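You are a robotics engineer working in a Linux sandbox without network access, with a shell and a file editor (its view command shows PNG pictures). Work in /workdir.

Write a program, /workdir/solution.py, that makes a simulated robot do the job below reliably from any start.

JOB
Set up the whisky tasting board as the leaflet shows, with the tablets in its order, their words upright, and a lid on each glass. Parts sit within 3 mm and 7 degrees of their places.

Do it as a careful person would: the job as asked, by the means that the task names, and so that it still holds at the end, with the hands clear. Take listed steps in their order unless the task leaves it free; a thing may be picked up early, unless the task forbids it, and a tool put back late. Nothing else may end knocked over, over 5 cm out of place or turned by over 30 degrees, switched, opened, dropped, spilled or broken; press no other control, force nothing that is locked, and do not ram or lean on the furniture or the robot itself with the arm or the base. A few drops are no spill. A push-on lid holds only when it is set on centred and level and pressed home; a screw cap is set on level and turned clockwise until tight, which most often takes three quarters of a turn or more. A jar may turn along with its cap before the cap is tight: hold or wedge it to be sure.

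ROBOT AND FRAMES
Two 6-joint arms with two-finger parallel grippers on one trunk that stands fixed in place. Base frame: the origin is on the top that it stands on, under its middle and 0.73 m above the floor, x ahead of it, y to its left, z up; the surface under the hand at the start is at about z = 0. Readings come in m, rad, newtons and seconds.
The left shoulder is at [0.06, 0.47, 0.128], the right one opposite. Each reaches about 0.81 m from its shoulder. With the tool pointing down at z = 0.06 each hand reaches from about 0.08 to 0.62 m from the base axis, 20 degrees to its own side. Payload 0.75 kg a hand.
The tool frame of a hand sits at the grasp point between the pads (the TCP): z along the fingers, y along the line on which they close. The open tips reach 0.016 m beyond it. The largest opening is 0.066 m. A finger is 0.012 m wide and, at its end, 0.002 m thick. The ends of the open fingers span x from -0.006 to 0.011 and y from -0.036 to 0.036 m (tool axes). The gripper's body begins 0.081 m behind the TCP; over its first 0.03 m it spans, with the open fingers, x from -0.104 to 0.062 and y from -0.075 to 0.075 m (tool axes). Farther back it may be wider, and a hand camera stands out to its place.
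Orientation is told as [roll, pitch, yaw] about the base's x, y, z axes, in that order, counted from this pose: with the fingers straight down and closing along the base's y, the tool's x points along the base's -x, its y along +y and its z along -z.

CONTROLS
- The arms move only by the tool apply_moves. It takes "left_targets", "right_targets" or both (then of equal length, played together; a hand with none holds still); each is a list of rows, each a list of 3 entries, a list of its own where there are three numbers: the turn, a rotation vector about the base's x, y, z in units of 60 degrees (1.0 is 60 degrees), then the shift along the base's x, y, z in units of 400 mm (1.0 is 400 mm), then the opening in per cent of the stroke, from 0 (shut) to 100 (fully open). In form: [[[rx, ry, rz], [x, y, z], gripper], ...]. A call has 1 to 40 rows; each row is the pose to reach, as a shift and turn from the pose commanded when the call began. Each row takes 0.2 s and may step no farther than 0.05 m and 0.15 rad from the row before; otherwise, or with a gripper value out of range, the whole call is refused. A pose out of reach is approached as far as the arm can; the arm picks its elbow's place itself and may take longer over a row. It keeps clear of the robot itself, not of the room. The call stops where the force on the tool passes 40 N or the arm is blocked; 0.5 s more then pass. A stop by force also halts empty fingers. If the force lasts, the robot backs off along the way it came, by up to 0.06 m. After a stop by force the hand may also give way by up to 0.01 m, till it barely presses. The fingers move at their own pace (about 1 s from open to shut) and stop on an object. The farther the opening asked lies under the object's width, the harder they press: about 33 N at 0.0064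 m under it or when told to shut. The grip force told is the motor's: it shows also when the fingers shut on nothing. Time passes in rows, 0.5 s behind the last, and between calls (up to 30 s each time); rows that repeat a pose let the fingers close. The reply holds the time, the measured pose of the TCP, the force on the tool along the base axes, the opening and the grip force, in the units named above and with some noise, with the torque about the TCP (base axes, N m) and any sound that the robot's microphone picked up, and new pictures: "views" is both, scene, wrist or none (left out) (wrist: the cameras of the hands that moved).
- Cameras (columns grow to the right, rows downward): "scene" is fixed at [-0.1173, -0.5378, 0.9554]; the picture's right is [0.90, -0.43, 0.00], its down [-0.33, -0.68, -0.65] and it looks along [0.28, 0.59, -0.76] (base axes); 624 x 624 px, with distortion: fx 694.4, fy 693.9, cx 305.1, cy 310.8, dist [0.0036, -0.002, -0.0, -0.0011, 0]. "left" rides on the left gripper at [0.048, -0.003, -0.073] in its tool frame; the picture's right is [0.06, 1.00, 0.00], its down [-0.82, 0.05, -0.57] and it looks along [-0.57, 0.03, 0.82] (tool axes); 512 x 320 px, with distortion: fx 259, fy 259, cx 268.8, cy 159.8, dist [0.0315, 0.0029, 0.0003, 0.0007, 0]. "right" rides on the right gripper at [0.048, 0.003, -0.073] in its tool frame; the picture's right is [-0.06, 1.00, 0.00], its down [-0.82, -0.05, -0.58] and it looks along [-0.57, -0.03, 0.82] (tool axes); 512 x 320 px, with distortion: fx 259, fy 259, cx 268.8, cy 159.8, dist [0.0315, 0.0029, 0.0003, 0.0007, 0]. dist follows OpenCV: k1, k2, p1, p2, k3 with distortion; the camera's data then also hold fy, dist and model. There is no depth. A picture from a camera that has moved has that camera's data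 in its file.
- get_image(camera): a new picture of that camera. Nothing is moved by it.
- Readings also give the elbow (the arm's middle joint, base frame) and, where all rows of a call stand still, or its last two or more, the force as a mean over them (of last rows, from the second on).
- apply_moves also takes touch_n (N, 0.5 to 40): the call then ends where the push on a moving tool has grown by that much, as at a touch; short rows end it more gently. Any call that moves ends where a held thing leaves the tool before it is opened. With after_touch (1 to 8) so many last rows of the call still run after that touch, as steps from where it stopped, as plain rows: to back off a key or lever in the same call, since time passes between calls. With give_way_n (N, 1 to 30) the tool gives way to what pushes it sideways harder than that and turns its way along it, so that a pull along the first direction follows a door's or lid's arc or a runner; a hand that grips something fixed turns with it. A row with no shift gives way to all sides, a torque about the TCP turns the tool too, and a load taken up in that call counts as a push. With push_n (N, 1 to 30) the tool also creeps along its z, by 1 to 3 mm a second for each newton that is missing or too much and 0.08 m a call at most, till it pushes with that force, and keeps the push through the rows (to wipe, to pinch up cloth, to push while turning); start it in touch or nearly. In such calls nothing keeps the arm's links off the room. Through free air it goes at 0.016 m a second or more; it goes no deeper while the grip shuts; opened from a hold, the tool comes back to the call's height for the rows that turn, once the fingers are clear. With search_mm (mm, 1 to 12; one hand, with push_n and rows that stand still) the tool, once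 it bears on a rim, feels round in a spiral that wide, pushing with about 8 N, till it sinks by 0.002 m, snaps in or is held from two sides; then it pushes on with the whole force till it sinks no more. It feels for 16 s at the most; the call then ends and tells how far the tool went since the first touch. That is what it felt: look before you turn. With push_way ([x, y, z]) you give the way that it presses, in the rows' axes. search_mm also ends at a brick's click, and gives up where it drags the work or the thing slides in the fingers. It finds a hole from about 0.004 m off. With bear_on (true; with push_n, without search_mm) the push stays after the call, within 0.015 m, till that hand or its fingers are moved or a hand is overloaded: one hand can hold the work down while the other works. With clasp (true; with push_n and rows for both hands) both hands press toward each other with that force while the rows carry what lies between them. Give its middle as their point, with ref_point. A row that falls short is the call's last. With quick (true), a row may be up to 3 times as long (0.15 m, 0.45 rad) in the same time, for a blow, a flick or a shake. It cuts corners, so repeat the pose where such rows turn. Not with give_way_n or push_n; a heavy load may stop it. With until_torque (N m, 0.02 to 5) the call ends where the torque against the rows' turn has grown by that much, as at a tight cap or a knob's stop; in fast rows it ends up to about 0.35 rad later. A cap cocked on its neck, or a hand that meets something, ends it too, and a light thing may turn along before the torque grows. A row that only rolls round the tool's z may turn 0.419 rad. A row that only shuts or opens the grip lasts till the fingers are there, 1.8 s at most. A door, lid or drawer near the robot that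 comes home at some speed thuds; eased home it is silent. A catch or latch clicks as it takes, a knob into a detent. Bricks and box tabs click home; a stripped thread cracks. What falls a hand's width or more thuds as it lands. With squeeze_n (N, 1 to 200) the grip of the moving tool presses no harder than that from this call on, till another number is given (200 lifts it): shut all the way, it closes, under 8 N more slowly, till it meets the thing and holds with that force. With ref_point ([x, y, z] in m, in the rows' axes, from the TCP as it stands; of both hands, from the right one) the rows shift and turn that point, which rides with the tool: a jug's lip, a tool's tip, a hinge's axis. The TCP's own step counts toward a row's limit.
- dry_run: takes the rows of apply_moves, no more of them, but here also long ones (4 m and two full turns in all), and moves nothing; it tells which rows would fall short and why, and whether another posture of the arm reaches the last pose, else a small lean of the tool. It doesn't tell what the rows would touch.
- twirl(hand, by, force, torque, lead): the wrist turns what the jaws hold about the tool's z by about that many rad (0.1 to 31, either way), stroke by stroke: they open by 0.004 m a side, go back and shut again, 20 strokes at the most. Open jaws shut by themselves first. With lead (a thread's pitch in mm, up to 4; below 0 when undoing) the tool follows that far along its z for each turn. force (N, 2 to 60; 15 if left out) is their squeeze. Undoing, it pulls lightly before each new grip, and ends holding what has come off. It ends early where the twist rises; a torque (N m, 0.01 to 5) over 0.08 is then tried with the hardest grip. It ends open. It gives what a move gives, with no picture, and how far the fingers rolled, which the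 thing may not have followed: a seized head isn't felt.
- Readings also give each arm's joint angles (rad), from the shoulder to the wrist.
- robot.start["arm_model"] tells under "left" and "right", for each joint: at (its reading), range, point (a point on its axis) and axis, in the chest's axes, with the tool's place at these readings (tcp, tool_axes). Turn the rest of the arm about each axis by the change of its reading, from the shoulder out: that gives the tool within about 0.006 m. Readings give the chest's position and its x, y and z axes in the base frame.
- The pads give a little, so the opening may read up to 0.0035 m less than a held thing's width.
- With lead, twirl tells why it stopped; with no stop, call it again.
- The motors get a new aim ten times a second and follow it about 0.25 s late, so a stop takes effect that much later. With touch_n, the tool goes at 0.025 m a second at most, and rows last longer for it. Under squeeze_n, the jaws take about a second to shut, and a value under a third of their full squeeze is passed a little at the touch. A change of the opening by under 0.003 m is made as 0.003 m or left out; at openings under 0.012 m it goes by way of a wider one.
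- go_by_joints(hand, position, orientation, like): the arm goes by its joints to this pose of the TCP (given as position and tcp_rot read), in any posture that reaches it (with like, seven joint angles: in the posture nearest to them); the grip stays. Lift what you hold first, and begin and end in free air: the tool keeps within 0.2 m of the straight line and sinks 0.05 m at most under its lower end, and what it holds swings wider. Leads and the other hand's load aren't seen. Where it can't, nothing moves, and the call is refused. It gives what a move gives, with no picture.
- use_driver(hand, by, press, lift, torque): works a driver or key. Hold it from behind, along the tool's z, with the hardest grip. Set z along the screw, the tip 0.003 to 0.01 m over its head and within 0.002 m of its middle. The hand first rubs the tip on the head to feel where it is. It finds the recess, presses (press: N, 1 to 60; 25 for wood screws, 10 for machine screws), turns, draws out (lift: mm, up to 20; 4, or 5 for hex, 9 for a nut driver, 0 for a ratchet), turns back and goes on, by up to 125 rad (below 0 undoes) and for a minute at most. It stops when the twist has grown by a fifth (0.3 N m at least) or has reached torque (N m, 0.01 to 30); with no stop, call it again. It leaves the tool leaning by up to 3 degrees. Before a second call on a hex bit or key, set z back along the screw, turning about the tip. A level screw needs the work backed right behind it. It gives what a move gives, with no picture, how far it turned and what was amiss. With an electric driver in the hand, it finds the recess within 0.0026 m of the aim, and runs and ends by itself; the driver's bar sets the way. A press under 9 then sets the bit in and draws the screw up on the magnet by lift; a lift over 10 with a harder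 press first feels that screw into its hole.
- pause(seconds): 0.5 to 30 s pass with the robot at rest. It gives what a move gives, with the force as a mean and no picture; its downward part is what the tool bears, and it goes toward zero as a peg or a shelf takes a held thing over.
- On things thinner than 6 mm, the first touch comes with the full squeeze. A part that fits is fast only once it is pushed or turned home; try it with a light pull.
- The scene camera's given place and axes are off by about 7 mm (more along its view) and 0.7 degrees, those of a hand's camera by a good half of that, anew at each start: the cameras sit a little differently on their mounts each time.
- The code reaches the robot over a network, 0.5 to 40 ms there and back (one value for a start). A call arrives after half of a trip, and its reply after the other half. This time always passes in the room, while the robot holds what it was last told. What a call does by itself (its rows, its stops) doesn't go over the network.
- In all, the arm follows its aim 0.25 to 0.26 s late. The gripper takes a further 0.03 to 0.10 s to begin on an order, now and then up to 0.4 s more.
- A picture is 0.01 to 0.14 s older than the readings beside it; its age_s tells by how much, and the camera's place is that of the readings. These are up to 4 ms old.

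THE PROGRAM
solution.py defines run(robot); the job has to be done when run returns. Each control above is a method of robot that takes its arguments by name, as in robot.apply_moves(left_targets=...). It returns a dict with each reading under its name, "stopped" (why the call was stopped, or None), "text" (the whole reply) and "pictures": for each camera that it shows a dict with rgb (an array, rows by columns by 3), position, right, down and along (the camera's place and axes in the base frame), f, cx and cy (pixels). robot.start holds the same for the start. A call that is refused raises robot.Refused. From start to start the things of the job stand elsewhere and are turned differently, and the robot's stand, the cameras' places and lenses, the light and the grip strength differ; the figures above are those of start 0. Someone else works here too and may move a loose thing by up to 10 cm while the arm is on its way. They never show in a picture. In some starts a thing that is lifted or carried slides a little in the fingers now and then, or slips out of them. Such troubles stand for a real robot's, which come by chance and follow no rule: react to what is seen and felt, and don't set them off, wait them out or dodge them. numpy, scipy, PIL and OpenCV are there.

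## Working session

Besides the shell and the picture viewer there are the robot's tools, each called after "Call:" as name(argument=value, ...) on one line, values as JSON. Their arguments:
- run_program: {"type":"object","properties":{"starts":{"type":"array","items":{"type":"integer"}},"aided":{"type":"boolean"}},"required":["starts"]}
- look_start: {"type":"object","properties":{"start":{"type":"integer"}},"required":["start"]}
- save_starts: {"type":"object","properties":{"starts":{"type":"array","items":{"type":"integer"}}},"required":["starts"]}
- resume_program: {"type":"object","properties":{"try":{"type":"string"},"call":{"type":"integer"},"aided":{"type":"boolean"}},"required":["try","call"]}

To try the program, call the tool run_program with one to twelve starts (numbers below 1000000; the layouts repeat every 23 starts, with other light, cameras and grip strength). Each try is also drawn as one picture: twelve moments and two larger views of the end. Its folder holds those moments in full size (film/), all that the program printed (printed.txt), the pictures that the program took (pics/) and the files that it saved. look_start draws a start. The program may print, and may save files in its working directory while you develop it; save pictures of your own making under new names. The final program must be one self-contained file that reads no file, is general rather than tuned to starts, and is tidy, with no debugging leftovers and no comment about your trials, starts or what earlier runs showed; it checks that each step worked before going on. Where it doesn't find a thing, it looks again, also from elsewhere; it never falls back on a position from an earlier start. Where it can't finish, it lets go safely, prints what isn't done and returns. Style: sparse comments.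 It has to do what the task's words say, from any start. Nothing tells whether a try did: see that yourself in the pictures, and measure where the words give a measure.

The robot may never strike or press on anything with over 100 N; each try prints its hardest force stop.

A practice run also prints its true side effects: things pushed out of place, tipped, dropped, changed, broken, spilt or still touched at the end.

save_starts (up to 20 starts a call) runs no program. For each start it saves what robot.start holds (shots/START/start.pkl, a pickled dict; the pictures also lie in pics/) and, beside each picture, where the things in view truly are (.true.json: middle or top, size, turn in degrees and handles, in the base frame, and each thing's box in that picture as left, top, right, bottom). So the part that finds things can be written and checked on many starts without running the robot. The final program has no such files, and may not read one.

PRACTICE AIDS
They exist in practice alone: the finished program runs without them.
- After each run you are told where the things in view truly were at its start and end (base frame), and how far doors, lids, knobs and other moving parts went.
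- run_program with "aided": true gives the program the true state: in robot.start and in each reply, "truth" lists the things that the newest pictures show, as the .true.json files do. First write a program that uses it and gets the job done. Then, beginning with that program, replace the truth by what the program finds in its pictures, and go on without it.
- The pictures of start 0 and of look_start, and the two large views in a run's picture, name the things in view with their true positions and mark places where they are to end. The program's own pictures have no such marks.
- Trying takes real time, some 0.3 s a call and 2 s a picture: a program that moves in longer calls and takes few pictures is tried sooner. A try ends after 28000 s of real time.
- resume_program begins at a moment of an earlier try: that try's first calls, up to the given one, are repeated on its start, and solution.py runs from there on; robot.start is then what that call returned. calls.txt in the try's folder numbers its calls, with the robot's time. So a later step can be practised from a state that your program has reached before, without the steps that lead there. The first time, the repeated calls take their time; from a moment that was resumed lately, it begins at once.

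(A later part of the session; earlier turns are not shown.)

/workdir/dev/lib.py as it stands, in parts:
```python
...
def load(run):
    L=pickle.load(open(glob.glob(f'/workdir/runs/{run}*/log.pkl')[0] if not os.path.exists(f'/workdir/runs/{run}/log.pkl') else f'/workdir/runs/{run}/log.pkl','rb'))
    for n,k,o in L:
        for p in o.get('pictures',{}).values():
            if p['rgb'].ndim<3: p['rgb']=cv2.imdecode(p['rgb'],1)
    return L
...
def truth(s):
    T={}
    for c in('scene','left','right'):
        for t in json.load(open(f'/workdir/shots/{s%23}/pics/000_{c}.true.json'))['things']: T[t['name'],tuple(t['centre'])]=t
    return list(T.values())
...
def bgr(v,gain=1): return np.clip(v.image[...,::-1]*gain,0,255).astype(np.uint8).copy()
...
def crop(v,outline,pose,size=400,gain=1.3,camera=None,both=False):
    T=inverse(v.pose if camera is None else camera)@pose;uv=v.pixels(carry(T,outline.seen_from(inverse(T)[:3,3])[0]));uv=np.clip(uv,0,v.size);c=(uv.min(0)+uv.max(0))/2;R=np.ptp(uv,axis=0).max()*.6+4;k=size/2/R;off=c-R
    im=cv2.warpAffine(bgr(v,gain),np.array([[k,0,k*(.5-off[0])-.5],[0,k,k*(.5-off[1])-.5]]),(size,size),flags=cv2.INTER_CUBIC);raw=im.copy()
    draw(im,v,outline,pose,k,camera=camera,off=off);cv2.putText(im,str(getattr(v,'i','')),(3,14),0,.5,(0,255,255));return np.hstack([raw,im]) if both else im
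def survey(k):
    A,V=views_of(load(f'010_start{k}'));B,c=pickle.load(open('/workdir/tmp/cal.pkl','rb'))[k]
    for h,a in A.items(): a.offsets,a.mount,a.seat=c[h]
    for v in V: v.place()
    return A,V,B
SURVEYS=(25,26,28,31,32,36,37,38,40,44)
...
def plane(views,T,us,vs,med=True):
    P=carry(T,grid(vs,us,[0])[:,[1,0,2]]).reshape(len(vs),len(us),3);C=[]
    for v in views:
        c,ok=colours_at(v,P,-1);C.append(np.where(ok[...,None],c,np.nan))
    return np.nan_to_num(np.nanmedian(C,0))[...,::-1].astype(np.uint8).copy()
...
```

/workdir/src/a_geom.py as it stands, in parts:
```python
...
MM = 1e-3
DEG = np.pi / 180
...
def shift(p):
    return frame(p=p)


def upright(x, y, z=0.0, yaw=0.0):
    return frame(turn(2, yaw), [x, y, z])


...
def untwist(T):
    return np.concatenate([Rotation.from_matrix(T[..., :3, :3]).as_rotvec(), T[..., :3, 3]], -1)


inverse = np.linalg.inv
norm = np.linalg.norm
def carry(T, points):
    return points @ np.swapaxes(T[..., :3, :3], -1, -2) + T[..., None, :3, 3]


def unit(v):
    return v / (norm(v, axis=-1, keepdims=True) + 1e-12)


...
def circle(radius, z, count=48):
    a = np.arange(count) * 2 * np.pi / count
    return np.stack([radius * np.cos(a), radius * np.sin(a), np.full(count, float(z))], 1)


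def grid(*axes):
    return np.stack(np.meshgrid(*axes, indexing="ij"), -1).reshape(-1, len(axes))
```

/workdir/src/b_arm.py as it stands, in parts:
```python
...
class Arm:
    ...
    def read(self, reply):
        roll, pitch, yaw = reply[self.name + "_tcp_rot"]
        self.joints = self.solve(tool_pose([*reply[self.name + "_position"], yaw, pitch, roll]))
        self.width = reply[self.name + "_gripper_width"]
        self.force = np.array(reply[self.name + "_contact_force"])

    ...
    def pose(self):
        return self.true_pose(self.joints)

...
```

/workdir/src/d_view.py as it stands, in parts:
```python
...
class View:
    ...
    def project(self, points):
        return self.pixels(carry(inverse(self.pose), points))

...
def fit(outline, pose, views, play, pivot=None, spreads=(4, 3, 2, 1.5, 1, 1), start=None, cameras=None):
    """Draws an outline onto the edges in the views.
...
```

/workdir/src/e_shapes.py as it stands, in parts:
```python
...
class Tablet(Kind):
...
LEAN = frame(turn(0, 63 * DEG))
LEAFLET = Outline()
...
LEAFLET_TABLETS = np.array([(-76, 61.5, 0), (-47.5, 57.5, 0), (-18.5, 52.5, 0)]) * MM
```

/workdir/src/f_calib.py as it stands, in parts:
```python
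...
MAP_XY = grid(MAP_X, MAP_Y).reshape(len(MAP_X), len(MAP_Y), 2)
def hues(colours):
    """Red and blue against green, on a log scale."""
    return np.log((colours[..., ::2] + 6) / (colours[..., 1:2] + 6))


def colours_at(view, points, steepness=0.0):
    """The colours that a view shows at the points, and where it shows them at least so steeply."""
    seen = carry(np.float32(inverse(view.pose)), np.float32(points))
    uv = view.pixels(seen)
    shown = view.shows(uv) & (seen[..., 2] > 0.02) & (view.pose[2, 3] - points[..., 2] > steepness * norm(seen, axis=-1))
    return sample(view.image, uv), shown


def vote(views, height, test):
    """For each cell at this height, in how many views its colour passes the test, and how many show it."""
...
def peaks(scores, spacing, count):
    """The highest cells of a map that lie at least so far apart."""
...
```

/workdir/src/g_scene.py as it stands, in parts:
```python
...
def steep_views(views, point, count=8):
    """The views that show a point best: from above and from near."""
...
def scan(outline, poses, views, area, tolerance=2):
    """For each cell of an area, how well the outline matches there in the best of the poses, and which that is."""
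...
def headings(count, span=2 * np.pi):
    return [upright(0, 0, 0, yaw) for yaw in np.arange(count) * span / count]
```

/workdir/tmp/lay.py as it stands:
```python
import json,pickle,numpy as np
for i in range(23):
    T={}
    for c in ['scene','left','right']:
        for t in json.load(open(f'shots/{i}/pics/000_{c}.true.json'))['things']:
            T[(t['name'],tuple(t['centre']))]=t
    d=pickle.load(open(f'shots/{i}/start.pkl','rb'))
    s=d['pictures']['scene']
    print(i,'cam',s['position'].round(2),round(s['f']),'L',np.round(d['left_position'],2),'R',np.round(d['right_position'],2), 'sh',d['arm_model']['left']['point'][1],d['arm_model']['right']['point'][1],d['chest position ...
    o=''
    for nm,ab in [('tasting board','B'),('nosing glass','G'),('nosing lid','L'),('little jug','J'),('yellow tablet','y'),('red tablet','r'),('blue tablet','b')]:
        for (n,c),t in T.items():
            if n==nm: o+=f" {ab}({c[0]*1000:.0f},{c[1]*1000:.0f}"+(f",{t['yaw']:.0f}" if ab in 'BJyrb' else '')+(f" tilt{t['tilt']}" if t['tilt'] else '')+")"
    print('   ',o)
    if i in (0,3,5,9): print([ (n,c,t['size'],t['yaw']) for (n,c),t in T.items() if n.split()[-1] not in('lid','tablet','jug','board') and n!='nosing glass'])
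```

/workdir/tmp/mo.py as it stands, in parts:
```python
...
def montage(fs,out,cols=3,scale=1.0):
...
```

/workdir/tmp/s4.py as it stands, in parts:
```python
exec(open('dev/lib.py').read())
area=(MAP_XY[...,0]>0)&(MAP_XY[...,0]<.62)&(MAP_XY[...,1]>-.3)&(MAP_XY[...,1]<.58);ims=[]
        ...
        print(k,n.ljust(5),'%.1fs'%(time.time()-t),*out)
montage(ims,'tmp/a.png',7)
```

View /workdir/start0/pics/000_scene.png

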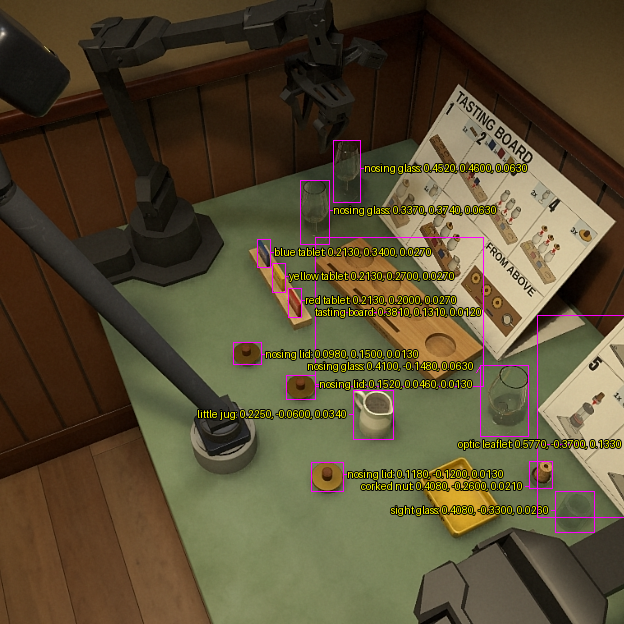

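```bash
cd /workdir && python3 tmp/lay.py 2>&1 | cut -c1-330; python3 - <<'E'
import json
t=json.load(open('/workdir/shots/0/pics/000_scene.true.json'))
print(t.keys())
for x in t['things']: print(x)
for k in t:
    if k!='things': print(k,t[k])
E
```

```text
0 cam [-0.12 -0.54  0.96] 694 L [0.3  0.29 0.3 ] R [ 0.4  -0.47  0.2 ] sh [0.06, 0.47, 0.0] [0.06, -0.47, 0.0] 0.1278
     B(381,131,-80) G(452,460) G(337,374) G(410,-148) L(98,150) L(152,46) L(118,-120) J(225,-60,113) y(213,270,-90) r(213,200,-90) b(213,340,-90)
[('perished seal', (0.408, -0.49, 0.004), [0.043, 0.043, 0.008], 90.0), ('optic top', (0.408, -0.41, 0.01), [0.046, 0.046, 0.02], 90.0), ('sight glass', (0.408, -0.33, 0.026), [0.04, 0.04, 0.052], 90.0), ('optic leaflet', (0.577, -0.37, 0.133), [0.42, 0.193, 0.265], -90.0), ('corked nut', (0.408, -0.26, 0.021), [0.028, 0.028, 0.
1 cam [-0.21 -0.6   0.81] 540 L [0.3  0.29 0.3 ] R [ 0.39 -0.47  0.2 ] sh [0.06, 0.47, 0.0] [0.06, -0.47, 0.0] 0.1279
     B(368,138,-80) G(301,393) G(466,427) G(412,-113) L(231,93) L(141,133) L(171,18) J(230,-88,79) y(213,270,-90) r(213,200,-90) b(213,340,-90)
2 cam [-0.29 -0.61  0.74] 850 L [0.32 0.47 0.29] R [ 0.4  -0.47  0.2 ] sh [0.06, 0.47, 0.0] [0.06, -0.47, 0.0] 0.128
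     B(394,156,81) G(338,487) G(452,462) G(352,-113) L(258,497) L(183,208) L(148,-77) J(221,66,-163) y(263,270,-90) r(263,200,-90) b(263,340,-90)
3 cam [-0.17  0.44  0.98] 554 L [0.3  0.33 0.34] R [ 0.4  -0.47  0.2 ] sh [0.06, 0.47, 0.0] [0.06, -0.47, 0.0] 0.1279
     B(370,177,-89) G(96,194) G(486,428) G(223,-7) L(245,89) L(60,97) L(116,-74) J(143,105,80) y(213,270,-90) r(213,200,-90) b(213,340,-90)
[('perished seal', (0.408, -0.49, 0.004), [0.043, 0.043, 0.008], 90.0), ('optic top', (0.408, -0.41, 0.01), [0.046, 0.046, 0.02], 90.0), ('sight glass', (0.408, -0.33, 0.026), [0.04, 0.04, 0.052], 90.0), ('new seal', (0.278, -0.49, 0.004), [0.043, 0.043, 0.008], 90.0), ('optic leaflet', (0.577, -0.37, 0.133), [0.42, 0.193, 0.265
4 cam [-0.32 -0.69  0.64] 486 L [0.29 0.3  0.34] R [ 0.4  -0.47  0.2 ] sh [0.06, 0.47, 0.0] [0.06, -0.47, 0.0] 0.128
     B(341,132,-108) G(279,446) G(412,443) G(405,-171) L(140,278) L(142,-101) L(128,100) J(314,-108,-73) y(213,270,-90) r(213,200,-90) b(213,340,-90)
5 cam [0.11 0.16 0.99] 725 L [0.31 0.37 0.31] R [ 0.29 -0.03  0.26] sh [0.06, 0.47, 0.0] [0.06, -0.47, 0.0] 0.1281
     B(446,225,-95) G(116,338) G(297,133) G(430,-119) L(298,19) L(349,-68) L(465,-8) J(106,108,-158) y(263,320,-90) r(263,250,-90) b(263,390,-90)
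[('scrap tray', (0.328, -0.185, 0.011), [0.1, 0.08, 0.022], -90.0), ('sight glass', (0.458, -0.28, 0.026), [0.04, 0.04, 0.052], 90.0), ('tasting board leaflet', (0.627, 0.21, 0.133), [0.42, 0.193, 0.265], -90.0)]
6 cam [-0.41 -0.56  1.  ] 850 L [0.34 0.43 0.28] R [ 0.29 -0.01  0.21] sh [0.06, 0.47, 0.0] [0.06, -0.47, 0.0] 0.128
     B(330,178,-96) G(97,230) G(414,437) G(388,-148) L(233,-47) L(197,98) L(105,105) J(138,-156,-163) y(213,270,-90) r(213,200,-90) b(213,340,-90)
7 cam [-0.15 -0.51  0.88] 741 L [0.28 0.31 0.33] R [ 0.4  -0.47  0.2 ] sh [0.06, 0.47, 0.0] [0.06, -0.47, 0.0] 0.128
     B(374,216,-86) G(326,461) G(487,445) G(364,-14) L(211,128) L(257,-2) L(428,-143) J(131,33,-149) y(213,320,-90) r(213,250,-90) b(213,390,-90)
8 cam [-0.51 -0.61  1.44] 850 L [0.33 0.4  0.3 ] R [0.29 0.01 0.21] sh [0.06, 0.47, 0.0] [0.06, -0.47, 0.0] 0.1281
     B(402,234,-91) G(389,530) G(305,484) G(516,-30) L(123,221) L(421,-152) L(328,-13) J(273,84,-148) y(263,320,-90) r(263,250,-90) b(263,390,-90)
9 cam [-0.25 -0.64  1.2 ] 742 L [0.33 0.44 0.24] R [ 0.4  -0.47  0.2 ] sh [0.06, 0.47, 0.0] [0.06, -0.47, 0.0] 0.1279
     B(359,205,-89) G(331,457 tilt88) G(385,490) G(490,-64) L(199,217) L(127,260) L(477,141) J(310,-69,-20) y(263,320,-90) r(263,250,-90) b(263,390,-90)
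[('perished seal', (0.458, -0.44, 0.004), [0.043, 0.043, 0.008], 90.0), ('optic top', (0.458, -0.36, 0.01), [0.046, 0.046, 0.02], 90.0), ('sight glass', (0.458, -0.28, 0.026), [0.04, 0.04, 0.052], 90.0), ('optic leaflet', (0.627, -0.32, 0.133), [0.42, 0.193, 0.265], -90.0), ('corked nut', (0.458, -0.21, 0.021), [0.028, 0.028, 0.
10 cam [0.1  0.31 1.01] 555 L [0.3  0.33 0.27] R [ 0.35 -0.04  0.21] sh [0.06, 0.47, 0.0] [0.06, -0.47, 0.0] 0.1279
     B(410,158,-94) G(200,310) G(459,412) G(436,-70) L(218,11) L(168,169) L(107,-39) J(289,-126,-1) y(263,270,-90) r(263,200,-90) b(263,340,-90)
11 cam [-0.21 -0.43  0.99] 607 L [0.35 0.42 0.27] R [ 0.39 -0.47  0.2 ] sh [0.06, 0.47, 0.0] [0.06, -0.47, 0.0] 0.1279
     B(360,113,-89) G(365,364) G(376,489) G(494,-112) L(53,260) L(246,110) L(126,39) J(200,-57,-21) y(213,270,-90) r(213,200,-90) b(213,340,-90)
12 cam [-0.35 -0.8   1.3 ] 850 L [0.36 0.45 0.26] R [0.29 0.01 0.21] sh [0.06, 0.47, 0.0] [0.06, -0.47, 0.0] 0.1279
     B(416,213,-92) G(509,484) G(360,477) G(445,-95) L(250,172) L(123,80) L(166,274) J(335,-19,5) y(263,320,-90) r(263,250,-90) b(263,390,-90)
13 cam [-0.61 -0.94  1.31] 850 L [0.31 0.35 0.27] R [ 0.4  -0.47  0.2 ] sh [0.06, 0.47, 0.0] [0.06, -0.47, 0.0] 0.128
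     B(374,202,-87) G(565,449) G(439,517) G(382,-115) L(269,-69) L(85,226) L(177,-68) J(141,76,-25) y(213,270,-90) r(213,200,-90) b(213,340,-90)
14 cam [-0.14 -0.49  0.99] 686 L [0.3  0.38 0.27] R [ 0.4  -0.47  0.2 ] sh [0.06, 0.47, 0.0] [0.06, -0.47, 0.0] 0.128
     B(286,153,76) G(321,457) G(55,284) G(434,-108) L(353,-68) L(127,-146) L(61,116) J(242,-89,130) y(163,270,-90) r(163,200,-90) b(163,340,-90)
15 cam [-0.48 -0.94  0.89] 719 L [0.31 0.48 0.24] R [ 0.4  -0.47  0.2 ] sh [0.06, 0.47, 0.0] [0.06, -0.47, 0.0] 0.1281
     B(364,255,-89) G(131,338) G(331,487) G(380,6) L(73,113) L(200,149) L(179,68) J(239,-68,51) y(213,320,-90) r(213,250,-90) b(213,390,-90)
16 cam [-0.06 -0.66  0.82] 550 L [0.32 0.37 0.3 ] R [ 0.4  -0.47  0.2 ] sh [0.06, 0.47, 0.0] [0.06, -0.47, 0.0] 0.128
     B(384,223,-104) G(296,508) G(440,456) G(445,-54) L(343,-13) L(117,347) L(141,61) J(163,-58,166) y(263,320,-90) r(263,250,-90) b(263,390,-90)
17 cam [-0.18 -0.44  0.99] 687 L [0.34 0.48 0.28] R [ 0.4  -0.47  0.2 ] sh [0.06, 0.47, 0.0] [0.06, -0.47, 0.0] 0.128
     B(369,168,-77) G(453,451) G(276,443) G(333,-89) L(97,163) L(141,-108) L(118,28) J(404,-177,-13) y(213,270,-90) r(213,200,-90) b(213,340,-90)
18 cam [-0.44 -0.94  1.3 ] 850 L [0.28 0.39 0.29] R [0.29 0.   0.22] sh [0.06, 0.47, 0.0] [0.06, -0.47, 0.0] 0.128
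     B(350,134,96) G(294,365) G(410,412) G(171,111) L(73,228) L(382,-175) L(117,-94) J(280,-104,119) y(213,270,-90) r(213,200,-90) b(213,340,-90)
19 cam [-0.09 -0.46  1.16] 850 L [0.3  0.3  0.29] R [ 0.29 -0.01  0.21] sh [0.06, 0.47, 0.0] [0.06, -0.47, 0.0] 0.128
     B(383,158,-84) G(338,403) G(438,487) G(233,107) L(142,56) L(232,9) L(350,-109) J(153,-85,-132) y(213,270,-90) r(213,200,-90) b(213,340,-90)
20 cam [-0.05 -0.63  0.89] 546 L [0.33 0.36 0.3 ] R [ 0.4  -0.47  0.2 ] sh [0.06, 0.47, 0.0] [0.06, -0.47, 0.0] 0.128
     B(359,208,84) G(288,466) G(386,519) G(340,-41) L(136,316) L(170,35) L(247,-43) J(141,-46,172) y(213,270,-90) r(213,200,-90) b(213,340,-90)
21 cam [-0.13 -0.54  0.85] 541 L [0.28 0.31 0.3 ] R [ 0.4  -0.47  0.2 ] sh [0.06, 0.47, 0.0] [0.06, -0.47, 0.0] 0.1281
     B(410,203,-96) G(211,364) G(420,496) G(99,94) L(279,122) L(194,55) L(341,-24) J(450,-131,-126) y(263,320,-90) r(263,250,-90) b(263,390,-90)
22 cam [-0.18 -0.56  0.94] 678 L [0.35 0.43 0.24] R [ 0.4  -0.47  0.2 ] sh [0.06, 0.47, 0.0] [0.06, -0.47, 0.0] 0.128
     B(323,168,-89) G(355,497) G(281,394) G(421,-66) L(57,307) L(164,69) L(128,-53) J(292,-100,-76) y(163,270,-90) r(163,200,-90) b(163,340,-90)
dict_keys(['time_s', 'things'])
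{'name': 'tasting board', 'centre': [0.381, 0.131, 0.012], 'size': [0.34, 0.112, 0.024], 'yaw': -80.0, 'tilt': 0, 'foot_top_z': [0.0, 0.024], 'box': [315, 237, 483, 386]}
{'name': 'nosing glass', 'centre': [0.452, 0.46, 0.063], 'size': [0.056, 0.056, 0.125], 'yaw': 172.0, 'tilt': 0, 'foot_top_z': [0.0, 0.125], 'box': [333, 140, 360, 202]}
{'name': 'nosing lid', 'centre': [0.098, 0.15, 0.013], 'size': [0.048, 0.048, 0.025], 'yaw': -116.0, 'tilt': 0, 'foot_top_z': [0.0, 0.025], 'box': [233, 342, 261, 364]}
{'name': 'yellow tablet', 'centre': [0.213, 0.27, 0.027], 'size': [0.044, 0.006, 0.044], 'yaw': -90.0, 'tilt': 0, 'foot_top_z': [0.005, 0.049], 'box': [272, 263, 285, 292]}
{'name': 'nosing glass', 'centre': [0.337, 0.374, 0.063], 'size': [0.056, 0.056, 0.125], 'yaw': 101.0, 'tilt': 0, 'foot_top_z': [0.0, 0.125], 'box': [300, 180, 329, 244]}
{'name': 'nosing lid', 'centre': [0.152, 0.046, 0.013], 'size': [0.048, 0.048, 0.025], 'yaw': -66.0, 'tilt': 0, 'foot_top_z': [0.0, 0.025], 'box': [286, 375, 315, 399]}
{'name': 'red tablet', 'centre': [0.213, 0.2, 0.027], 'size': [0.044, 0.006, 0.044], 'yaw': -90.0, 'tilt': 0, 'foot_top_z': [0.005, 0.049], 'box': [288, 288, 301, 317]}
{'name': 'nosing glass', 'centre': [0.41, -0.148, 0.063], 'size': [0.056, 0.056, 0.125], 'yaw': 134.0, 'tilt': 0, 'foot_top_z': [0.0, 0.125], 'box': [480, 365, 528, 436]}
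{'name': 'nosing lid', 'centre': [0.118, -0.12, 0.013], 'size': [0.048, 0.048, 0.025], 'yaw': 62.0, 'tilt': 0, 'foot_top_z': [0.0, 0.025], 'box': [311, 462, 343, 491]}
{'name': 'blue tablet', 'centre': [0.213, 0.34, 0.027], 'size': [0.044, 0.006, 0.044], 'yaw': -90.0, 'tilt': 0, 'foot_top_z': [0.005, 0.049], 'box': [257, 239, 270, 267]}
{'name': 'little jug', 'centre': [0.225, -0.06, 0.034], 'size': [0.073, 0.05, 0.068], 'yaw': 113.0, 'tilt': 0, 'foot_top_z': [0.0, 0.068], 'box': [353, 390, 393, 439]}
{'name': 'perished seal', 'centre': [0.408, -0.49, 0.004], 'size': [0.043, 0.043, 0.008], 'yaw': 90.0, 'tilt': 0, 'foot_top_z': [0.0, 0.008]}
{'name': 'optic top', 'centre': [0.408, -0.41, 0.01], 'size': [0.046, 0.046, 0.02], 'yaw': 90.0, 'tilt': 0, 'foot_top_z': [0.0, 0.02]}
{'name': 'sight glass', 'centre': [0.408, -0.33, 0.026], 'size': [0.04, 0.04, 0.052], 'yaw': 90.0, 'tilt': 0, 'foot_top_z': [0.0, 0.052], 'box': [555, 491, 594, 532]}
{'name': 'optic leaflet', 'centre': [0.577, -0.37, 0.133], 'size': [0.42, 0.193, 0.265], 'yaw': -90.0, 'tilt': 0, 'foot_top_z': [0.0, 0.265], 'box': [537, 315, 627, 517]}
{'name': 'corked nut', 'centre': [0.408, -0.26, 0.021], 'size': [0.028, 0.028, 0.042], 'yaw': 90.0, 'tilt': 0, 'foot_top_z': [0.0, 0.042], 'box': [529, 461, 552, 488]}
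time_s 0.0
```

```bash
cd /workdir && cat > tmp/o.py <<'E'
exec(open('dev/lib.py').read())
def ortho(views,z):
    P=np.dstack([MAP_XY,np.full(MAP_XY.shape[:2],z)]);C=[]
    for v in views:
        c,ok=colours_at(v,P,.55);C.append(np.where(ok[...,None],c,np.nan))
    return np.nan_to_num(np.nanmedian(C,0))[::-1,::-1,::-1].astype(np.uint8).copy()
ims=[]
for k in SURVEYS[:9]:
    A,V,B=survey(k);im=ortho(V,0.);cv2.putText(im,str(k),(3,14),0,.5,(0,255,255));ims.append(im)
montage(ims,'tmp/a.png',3,1.35)
E
python3 tmp/o.py; cat tmp/mo.py
```

```text
import sys,cv2,numpy as np,glob
def montage(fs,out,cols=3,scale=1.0):
    ims=[]
    for f in fs:
        im=cv2.imread(f) if isinstance(f,str) else f
        if scale!=1: im=cv2.resize(im,None,fx=scale,fy=scale,interpolation=cv2.INTER_CUBIC if scale>1 else cv2.INTER_AREA)
        if isinstance(f,str): cv2.putText(im,f.split('/')[-1][:-4],(4,14),0,0.5,(0,255,255),1)
        ims.append(im)
    h=max(i.shape[0] for i in ims); w=max(i.shape[1] for i in ims)
    ims=[cv2.copyMakeBorder(i,0,h-i.shape[0],0,w-i.shape[1],0) for i in ims]
    while len(ims)%cols: ims.append(ims[0]*0)
    cv2.imwrite(out,np.vstack([np.hstack(ims[i:i+cols]) for i in range(0,len(ims),cols)]))
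if __name__=='__main__':
    montage(sys.argv[4:],sys.argv[1],int(sys.argv[2]),float(sys.argv[3]))
```

View /workdir/tmp/a.png

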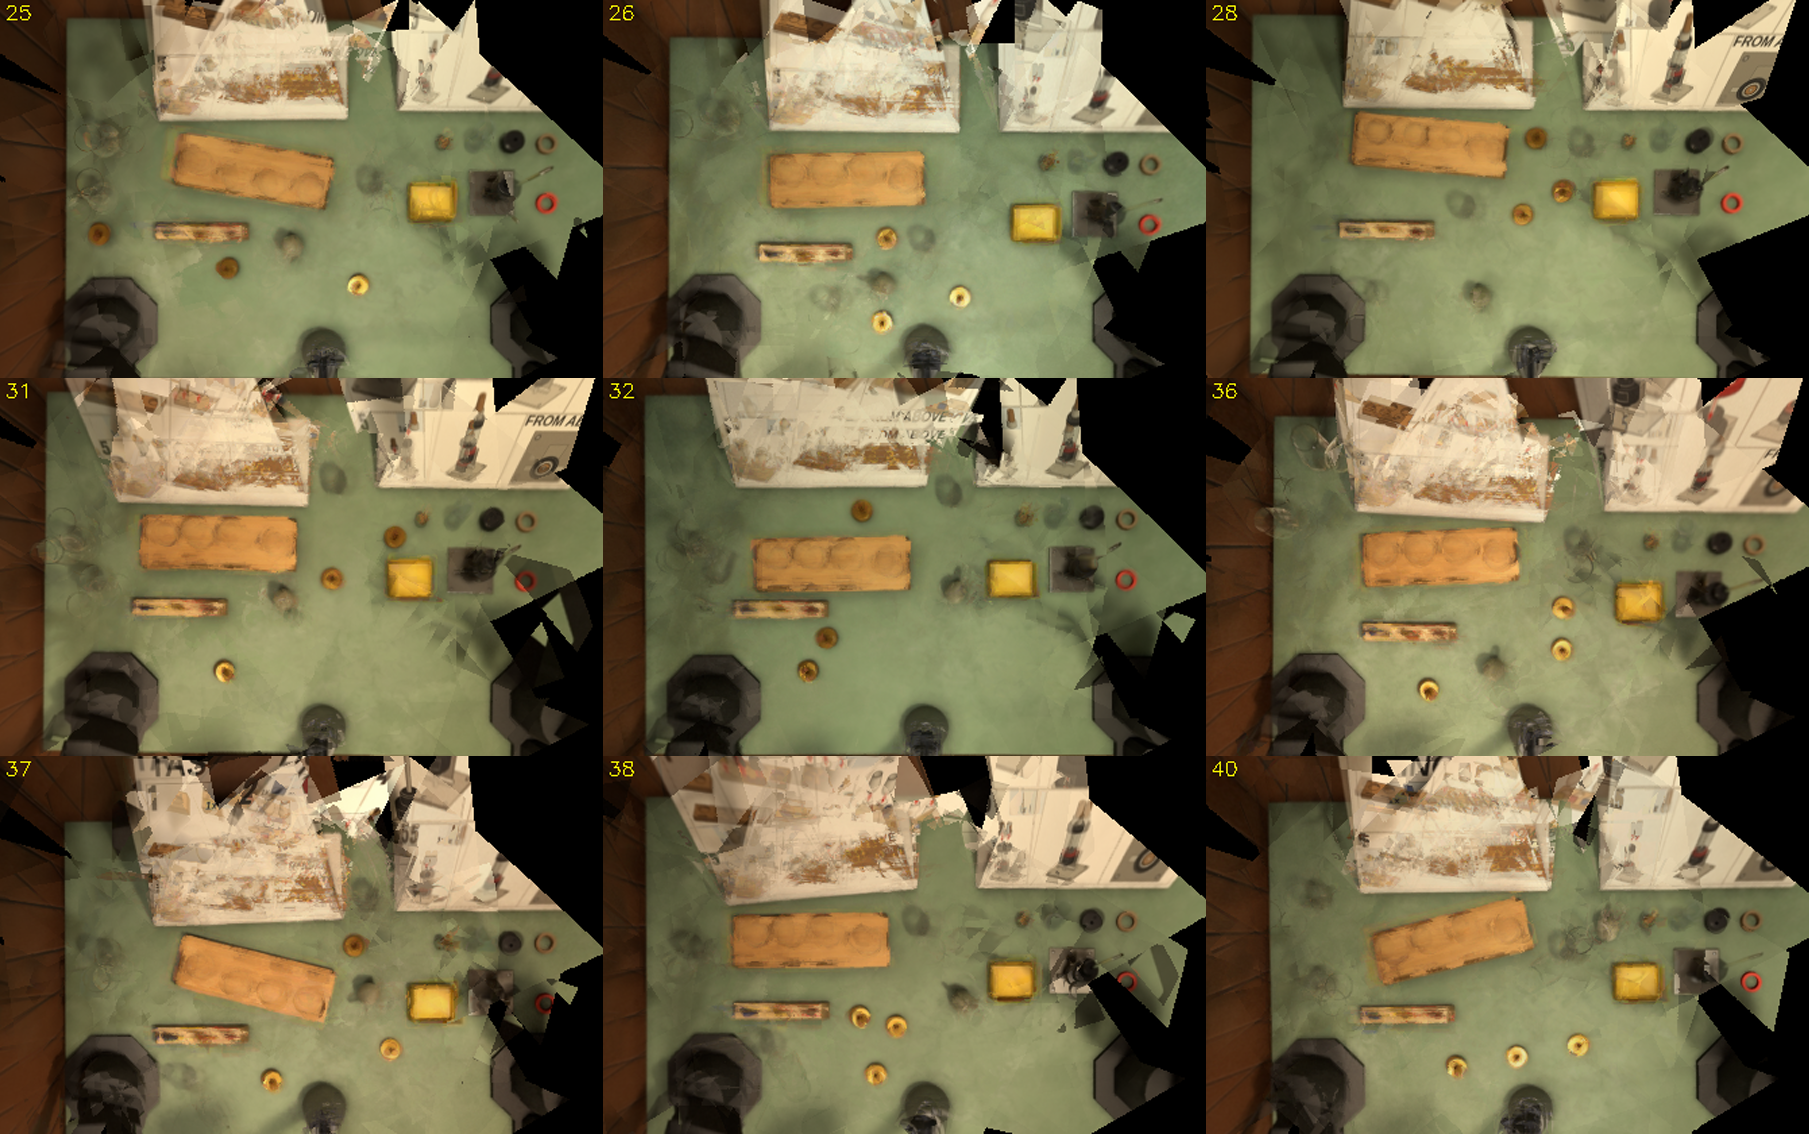

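```bash
cd /workdir && cat > tmp/t1.py <<'E'
exec(open('dev/lib.py').read())
ims=[]
for k in (25,28,32,38):
    A,V,B=survey(k);tr=truth(k);b=[t for t in tr if t['name']=='tasting board'][0];W=B@inverse(upright(*b['centre'][:2],0,b['yaw']*DEG))
    for t in tr:
        if 'tablet' in t['name']:
            T=W@upright(*t['centre'][:2],.005,t['yaw']*DEG);vs=steep_views(V,T[:3,3]+[0,0,.03])
            f=fit(Tablet.standing,T,vs,STANDING_PLAY,spreads=(3,2,1.5,1,1))
            P=carry(f.pose,grid(np.linspace(-.018,.018,9),[0],np.linspace(.016,.04,7)))
            cs=[np.median(colours_at(v,P)[0],0) for v in vs if abs(unit(v.pose[:3,3]-P[30])@f.pose[:3,1])>.25]
            print(k,t['name'],'%.2f'%f.support,f.count,untwist(inverse(T)@f.pose)/np.repeat([DEG,MM],3),len(cs),np.median(cs,0),np.median([c/c.sum() for c in cs],0),np.std([c/c.sum() for c in cs],0))
            if k in(25,32): ims+=[crop(v,Tablet.standing,f.pose,220) for v in vs[:4]]
montage(ims,'tmp/a.png',8)
E
python3 tmp/t1.py
```

```text
25 yellow tablet 0.77 331 [-0.03  0.    1.17  0.02 -0.02  1.29] 4 [134.78  90.36  28.63] [0.53 0.36 0.11] [0.01 0.01 0.01]
25 red tablet 0.90 326 [-0.01  0.    0.29 -0.01  0.17  0.74] 5 [130.69  65.77  39.46] [0.56 0.28 0.17] [0.04 0.02 0.02]
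25 blue tablet 0.92 335 [-0.1   0.04  0.31  0.14 -0.37  0.42] 3 [88.07 71.26 58.43] [0.4  0.33 0.27] [0.02 0.01 0.01]
28 yellow tablet 0.83 337 [-0.06 -0.01 -0.72 -1.3   0.62 -0.45] 3 [108.47  76.73  21.53] [0.53 0.36 0.11] [0.01 0.01 0.02]
28 red tablet 0.85 305 [ 0.1   0.   -0.41 -1.6   0.1  -0.04] 5 [110.11  52.68  28.86] [0.57 0.28 0.15] [0.03 0.02 0.01]
28 blue tablet 0.90 329 [-0.01 -0.03  1.15 -1.63  1.02 -1.01] 4 [69.43 64.14 50.51] [0.38 0.34 0.28] [0.03 0.01 0.03]
32 yellow tablet 0.81 358 [-0.13 -0.02  0.69  0.28 -0.4  -0.44] 2 [120.78  82.97  31.44] [0.51 0.35 0.13] [0.01 0.   0.01]
32 red tablet 0.95 359 [ 0.02 -0.01  0.49  0.3  -0.15  0.02] 5 [105.99  53.18  32.26] [0.55 0.28 0.17] [0.03 0.02 0.02]
32 blue tablet 0.91 361 [-0.18 -0.03  0.32  1.03 -0.83 -1.87] 2 [69.91 55.73 39.99] [0.42 0.34 0.24] [0.01 0.   0.01]
38 yellow tablet 0.93 339 [-0.05 -0.03  0.19  1.35 -0.73  0.12] 4 [126.46  83.06  25.34] [0.54 0.35 0.11] [0.02 0.   0.02]
38 red tablet 0.88 345 [ 0.03 -0.04 -0.57  1.42 -0.22  0.31] 4 [132.4   70.54  42.77] [0.54 0.29 0.17] [0.03 0.02 0.01]
38 blue tablet 0.90 338 [-0.01 -0.05  0.96  1.46 -0.78  0.48] 4 [73.49 62.77 51.63] [0.39 0.33 0.28] [0.01 0.01 0.02]
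```

View /workdir/tmp/a.png

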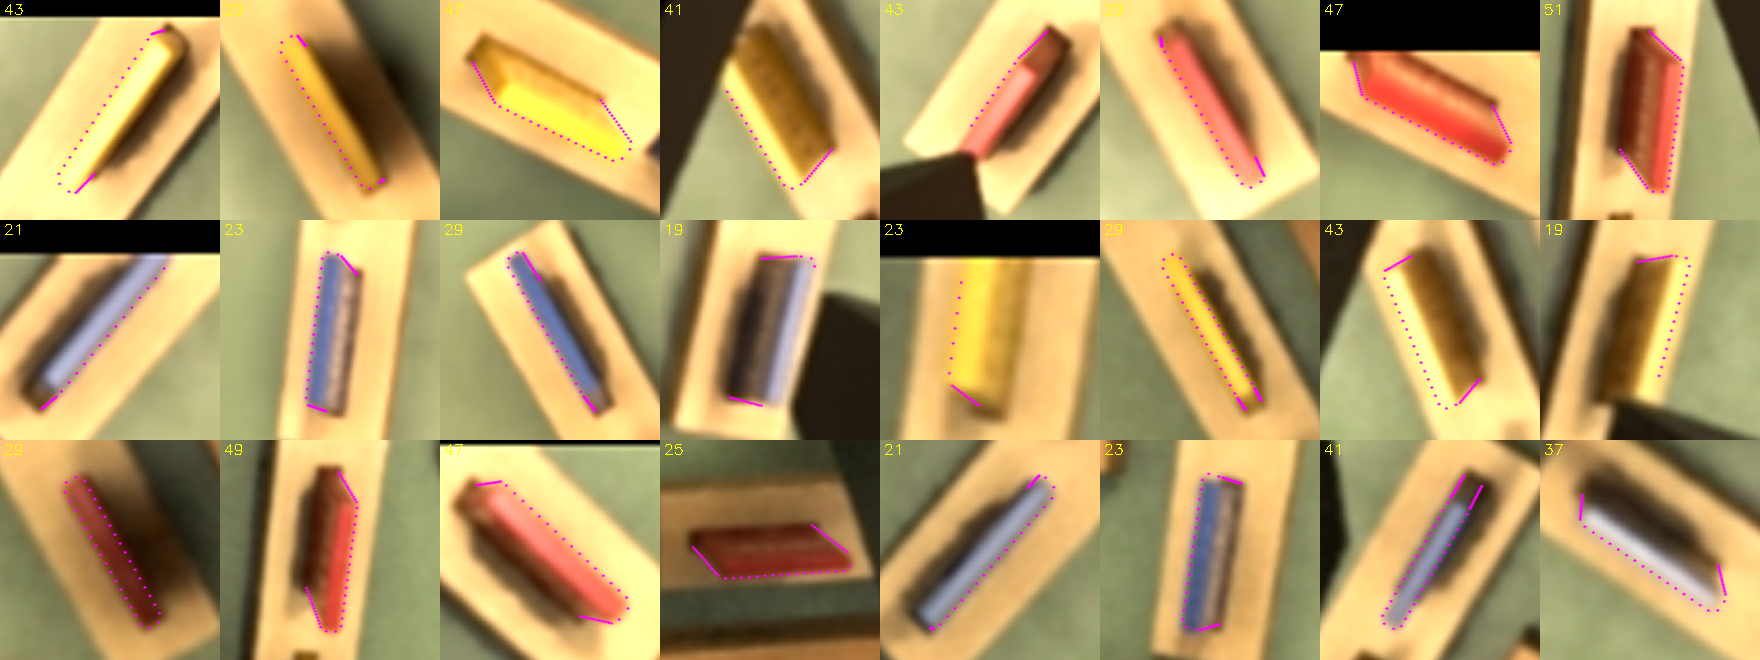

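```bash
cd /workdir && cat > tmp/t2.py <<'E'
exec(open('dev/lib.py').read())
ims=[]
for k in SURVEYS:
    A,V,B=survey(k);tr=truth(k);b=[t for t in tr if t['name']=='tasting board'][0];W=B@inverse(upright(*b['centre'][:2],0,b['yaw']*DEG))
    P=grid(np.arange(.1,.5,.01),np.arange(-.2,.5,.01),[0])[None];th={}
    for a in A.values():
        c=np.vstack([c[ok] for c,ok in(colours_at(v,P,.55) for v in V if v.arm is a)]);th[a]=np.median(hues(c),0)
    out=[]
    for t in sorted(tr,key=lambda t:t['name']):
        if 'tablet' in t['name']:
            T=W@upright(*t['centre'][:2],.005,t['yaw']*DEG);vs=steep_views(V,T[:3,3]+[0,0,.03])
            f=fit(Tablet.standing,T,vs,STANDING_PLAY,spreads=(3,2,1.5,1,1))
            P=carry(f.pose,grid(np.linspace(-.018,.018,9),[-.001,.001],[.044]))[None]
            cs=np.array([np.median(hues(colours_at(v,P)[0][0]),0) for v in vs])
            out.append((t['name'][0],np.median(cs,0),cs.std(0)))
    print(k,*th.values(),*[x for o in out for x in o])
    area=(MAP_XY[...,0]>0)&(MAP_XY[...,0]<.62)&(MAP_XY[...,1]>-.3)&(MAP_XY[...,1]<.58)
    votes,counts=vote(V,.046,lambda v,c:norm(hues(c)-th[v.arm],axis=-1)<.12);area&=votes<.25*counts
    t0=time.time();Hs=[shift([0,0,.005])@h for h in headings(18,np.pi)];sc,pk=scan(Tablet.standing,Hs,V,area);o=[]
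    for s,xy in peaks(sc,.04,7):
        d=min(norm(xy-u['centre'][:2]) for u in tr if u['name'].endswith('tablet'));o.append('%s%.2f'%('*' if d<.018 else ' ',s))
    print('     ',area.sum(),'%.1f'%(time.time()-t0),*o)
    if k in(25,32,37):
      for L in [t for t in tr if 'leaflet' in t['name']]:
        T=W@upright(*L['centre'][:2],0,L['yaw']*DEG)@shift([0,-.0965,0]);f=fit(LEAFLET,T,V,(.2,.2,3,8,8,1),spreads=(6,4,3,2,1.5,1));print('leaf',L['centre'],L['yaw'],f.support,f.count,untwist(inverse(T)@f.pose)/np.repeat([DEG,MM],3))
        if 'tast' in L['name']:
            im=plane(V,f.pose@LEAN,np.arange(-.22,.22,.0007),np.arange(.305,-.01,-.0007))
            for p in LEAFLET_TABLETS: cv2.circle(im,(int((p[0]+.22)/.0007),int((.305-p[1])/.0007)),1,(255,0,255),-1)
            ims.append(im)
montage(ims,'tmp/a.png',3)
E
python3 tmp/t2.py
```

```text
25 [-0.   -0.36] [-0.06 -0.37] b [-0.01  0.2 ] [0.07 0.14] r [ 0.64 -0.22] [0.3  0.06] y [ 0.17 -0.75] [0.09 0.34]
      16665 12.0 *0.51 *0.50 *0.50  0.43  0.43  0.40  0.40
leaf [0.627, -0.37, 0.133] -90.0 0.9298245614035088 285 [-0.18  0.26  0.14 -0.59  2.01  2.35]
26 [-0.03 -0.34] [-0.08 -0.33] b [-0.03  0.15] [0.05 0.09] r [ 0.49 -0.22] [0.28 0.06] y [ 0.06 -0.54] [0.07 0.26]
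      18181 13.1 *0.52 *0.51 *0.50  0.42  0.40  0.39  0.38
28 [-0.04 -0.37] [-0.03 -0.38] b [-0.01  0.1 ] [0.09 0.1 ] r [ 0.53 -0.24] [0.26 0.08] y [ 0.11 -0.6 ] [0.07 0.34]
      14746 10.7 *0.50 *0.49 *0.49  0.45  0.42  0.41  0.40
31 [ 0.02 -0.38] [-0.01 -0.41] b [0.03 0.11] [0.07 0.13] r [ 0.69 -0.24] [0.24 0.04] y [ 0.19 -0.91] [0.06 0.28]
      16797 12.1 *0.51 *0.47  0.45 *0.44  0.42  0.42  0.41
32 [-0.03 -0.37] [-0.07 -0.37] b [0.   0.12] [0.05 0.11] r [ 0.63 -0.24] [0.27 0.07] y [ 0.2  -0.84] [0.06 0.33]
      14609 12.1 *0.51 *0.49 *0.44  0.44  0.40  0.40  0.39
leaf [0.627, -0.32, 0.133] -90.0 0.8388003354208379 316 [-0.29  0.22  0.26 -0.18  2.84  5.3 ]
36 [ 0.01 -0.36] [ 0.01 -0.37] b [-0.03  0.14] [0.08 0.12] r [ 0.59 -0.21] [0.24 0.06] y [ 0.09 -0.56] [0.08 0.27]
      19628 13.7 *0.52 *0.51 *0.50  0.41  0.41  0.41  0.40
37 [ 0.04 -0.37] [ 0.05 -0.38] b [-0.    0.11] [0.07 0.13] r [ 0.87 -0.29] [0.38 0.11] y [ 0.15 -0.71] [0.11 0.38]
      23583 14.1 *0.50 *0.50 *0.49  0.48  0.41  0.41  0.39
leaf [0.527, -0.37, 0.133] -90.0 0.7741732230186462 375 [-0.33  0.07  0.16 -0.53  2.42  2.46]
38 [ 0.02 -0.36] [-0.   -0.38] b [-0.01  0.2 ] [0.07 0.11] r [ 0.68 -0.23] [0.27 0.08] y [ 0.25 -0.89] [0.06 0.25]
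      19031 12.7 *0.53 *0.52 *0.49  0.43  0.42  0.42  0.42
40 [ 0.01 -0.36] [-0.02 -0.36] b [0.04 0.14] [0.08 0.14] r [ 1.01 -0.31] [0.3  0.07] y [ 0.13 -0.61] [0.1  0.39]
      18395 12.9 *0.51 *0.48 *0.47  0.41  0.39  0.39  0.38
44 [-0.08 -0.32] [-0.05 -0.36] b [-0.05  0.14] [0.07 0.13] r [ 0.61 -0.18] [0.24 0.08] y [ 0.17 -0.8 ] [0.06 0.36]
      16013 11.1 *0.52 *0.50 *0.47  0.39  0.39  0.38  0.38Traceback (most recent call last):
  File "/workdir/tmp/t2.py", line 30, in <module>
    montage(ims,'tmp/a.png',3)
    ~~~~~~~^^^^^^^^^^^^^^^^^^^
  File "/workdir/tmp/mo.py", line 9, in montage
    h=max(i.shape[0] for i in ims); w=max(i.shape[1] for i in ims)
ValueError: max() iterable argument is empty
```

View /workdir/tmp/a.png

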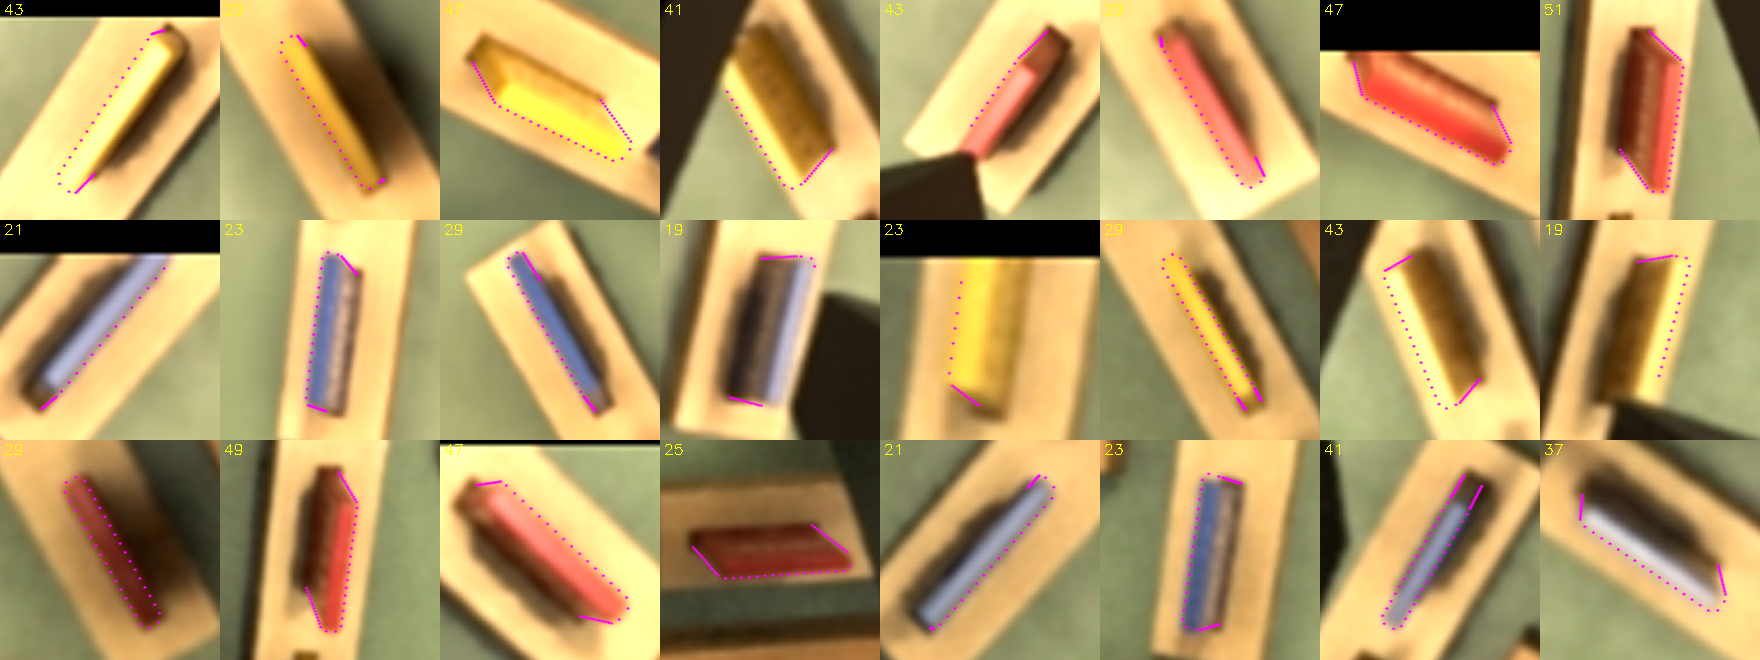

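```bash
cd /workdir && cat > tmp/t3.py <<'E'
exec(open('dev/lib.py').read())
ims=[];k=32
A,V,B=survey(k);tr=truth(k);b=[t for t in tr if t['name']=='tasting board'][0];W=B@inverse(upright(*b['centre'][:2],0,b['yaw']*DEG))
print([t for t in tr if 'nosing glass' in t['name']])
p=carry(W,np.array([[.331,.457,.027]]))[0]
for v in steep_views(V,p,12):
    c=v.project(p[None])[0];R=75;kk=2.4;off=c-R
    im=cv2.warpAffine(bgr(v,1.3),np.array([[kk,0,-kk*off[0]],[0,kk,-kk*off[1]]]),(360,360),flags=cv2.INTER_CUBIC);cv2.putText(im,str(v.i),(3,14),0,.5,(0,255,255));ims.append(im)
montage(ims[:8],'tmp/a.png',4)
E
python3 tmp/t3.py; grep -l "nosing glass" -r runs/010_start32 | head; ls runs/010_start32 runs/010_start32/film; tail -c 1800 runs/010_start32/printed.txt
```

```text
[{'name': 'nosing glass', 'centre': [0.331, 0.457, 0.028], 'size': [0.056, 0.056, 0.125], 'yaw': -113.0, 'tilt': 88, 'foot_top_z': [-0.013, 0.068]}, {'name': 'nosing glass', 'centre': [0.385, 0.49, 0.063], 'size': [0.056, 0.056, 0.125], 'yaw': 128.0, 'tilt': 0, 'foot_top_z': [0.0, 0.125]}, {'name': 'nosing glass', 'centre': [0.49, -0.064, 0.063], 'size': [0.056, 0.056, 0.125], 'yaw': -4.0, 'tilt': 0, 'foot_top_z': [0.0, 0.125]}]
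runs/010_start32/solution.py
runs/010_start32/log.pkl
runs/010_start32:
calls.txt
film
film.png
log.pkl
notes.txt
pics
printed.txt
solution.py

runs/010_start32/film:
00_0s.png
01_14s.png
02_26s.png
03_38s.png
04_51s.png
05_69s.png
06_78s.png
07_95s.png
08_109s.png
09_127s.png
10_146s.png
11_158s.png
```

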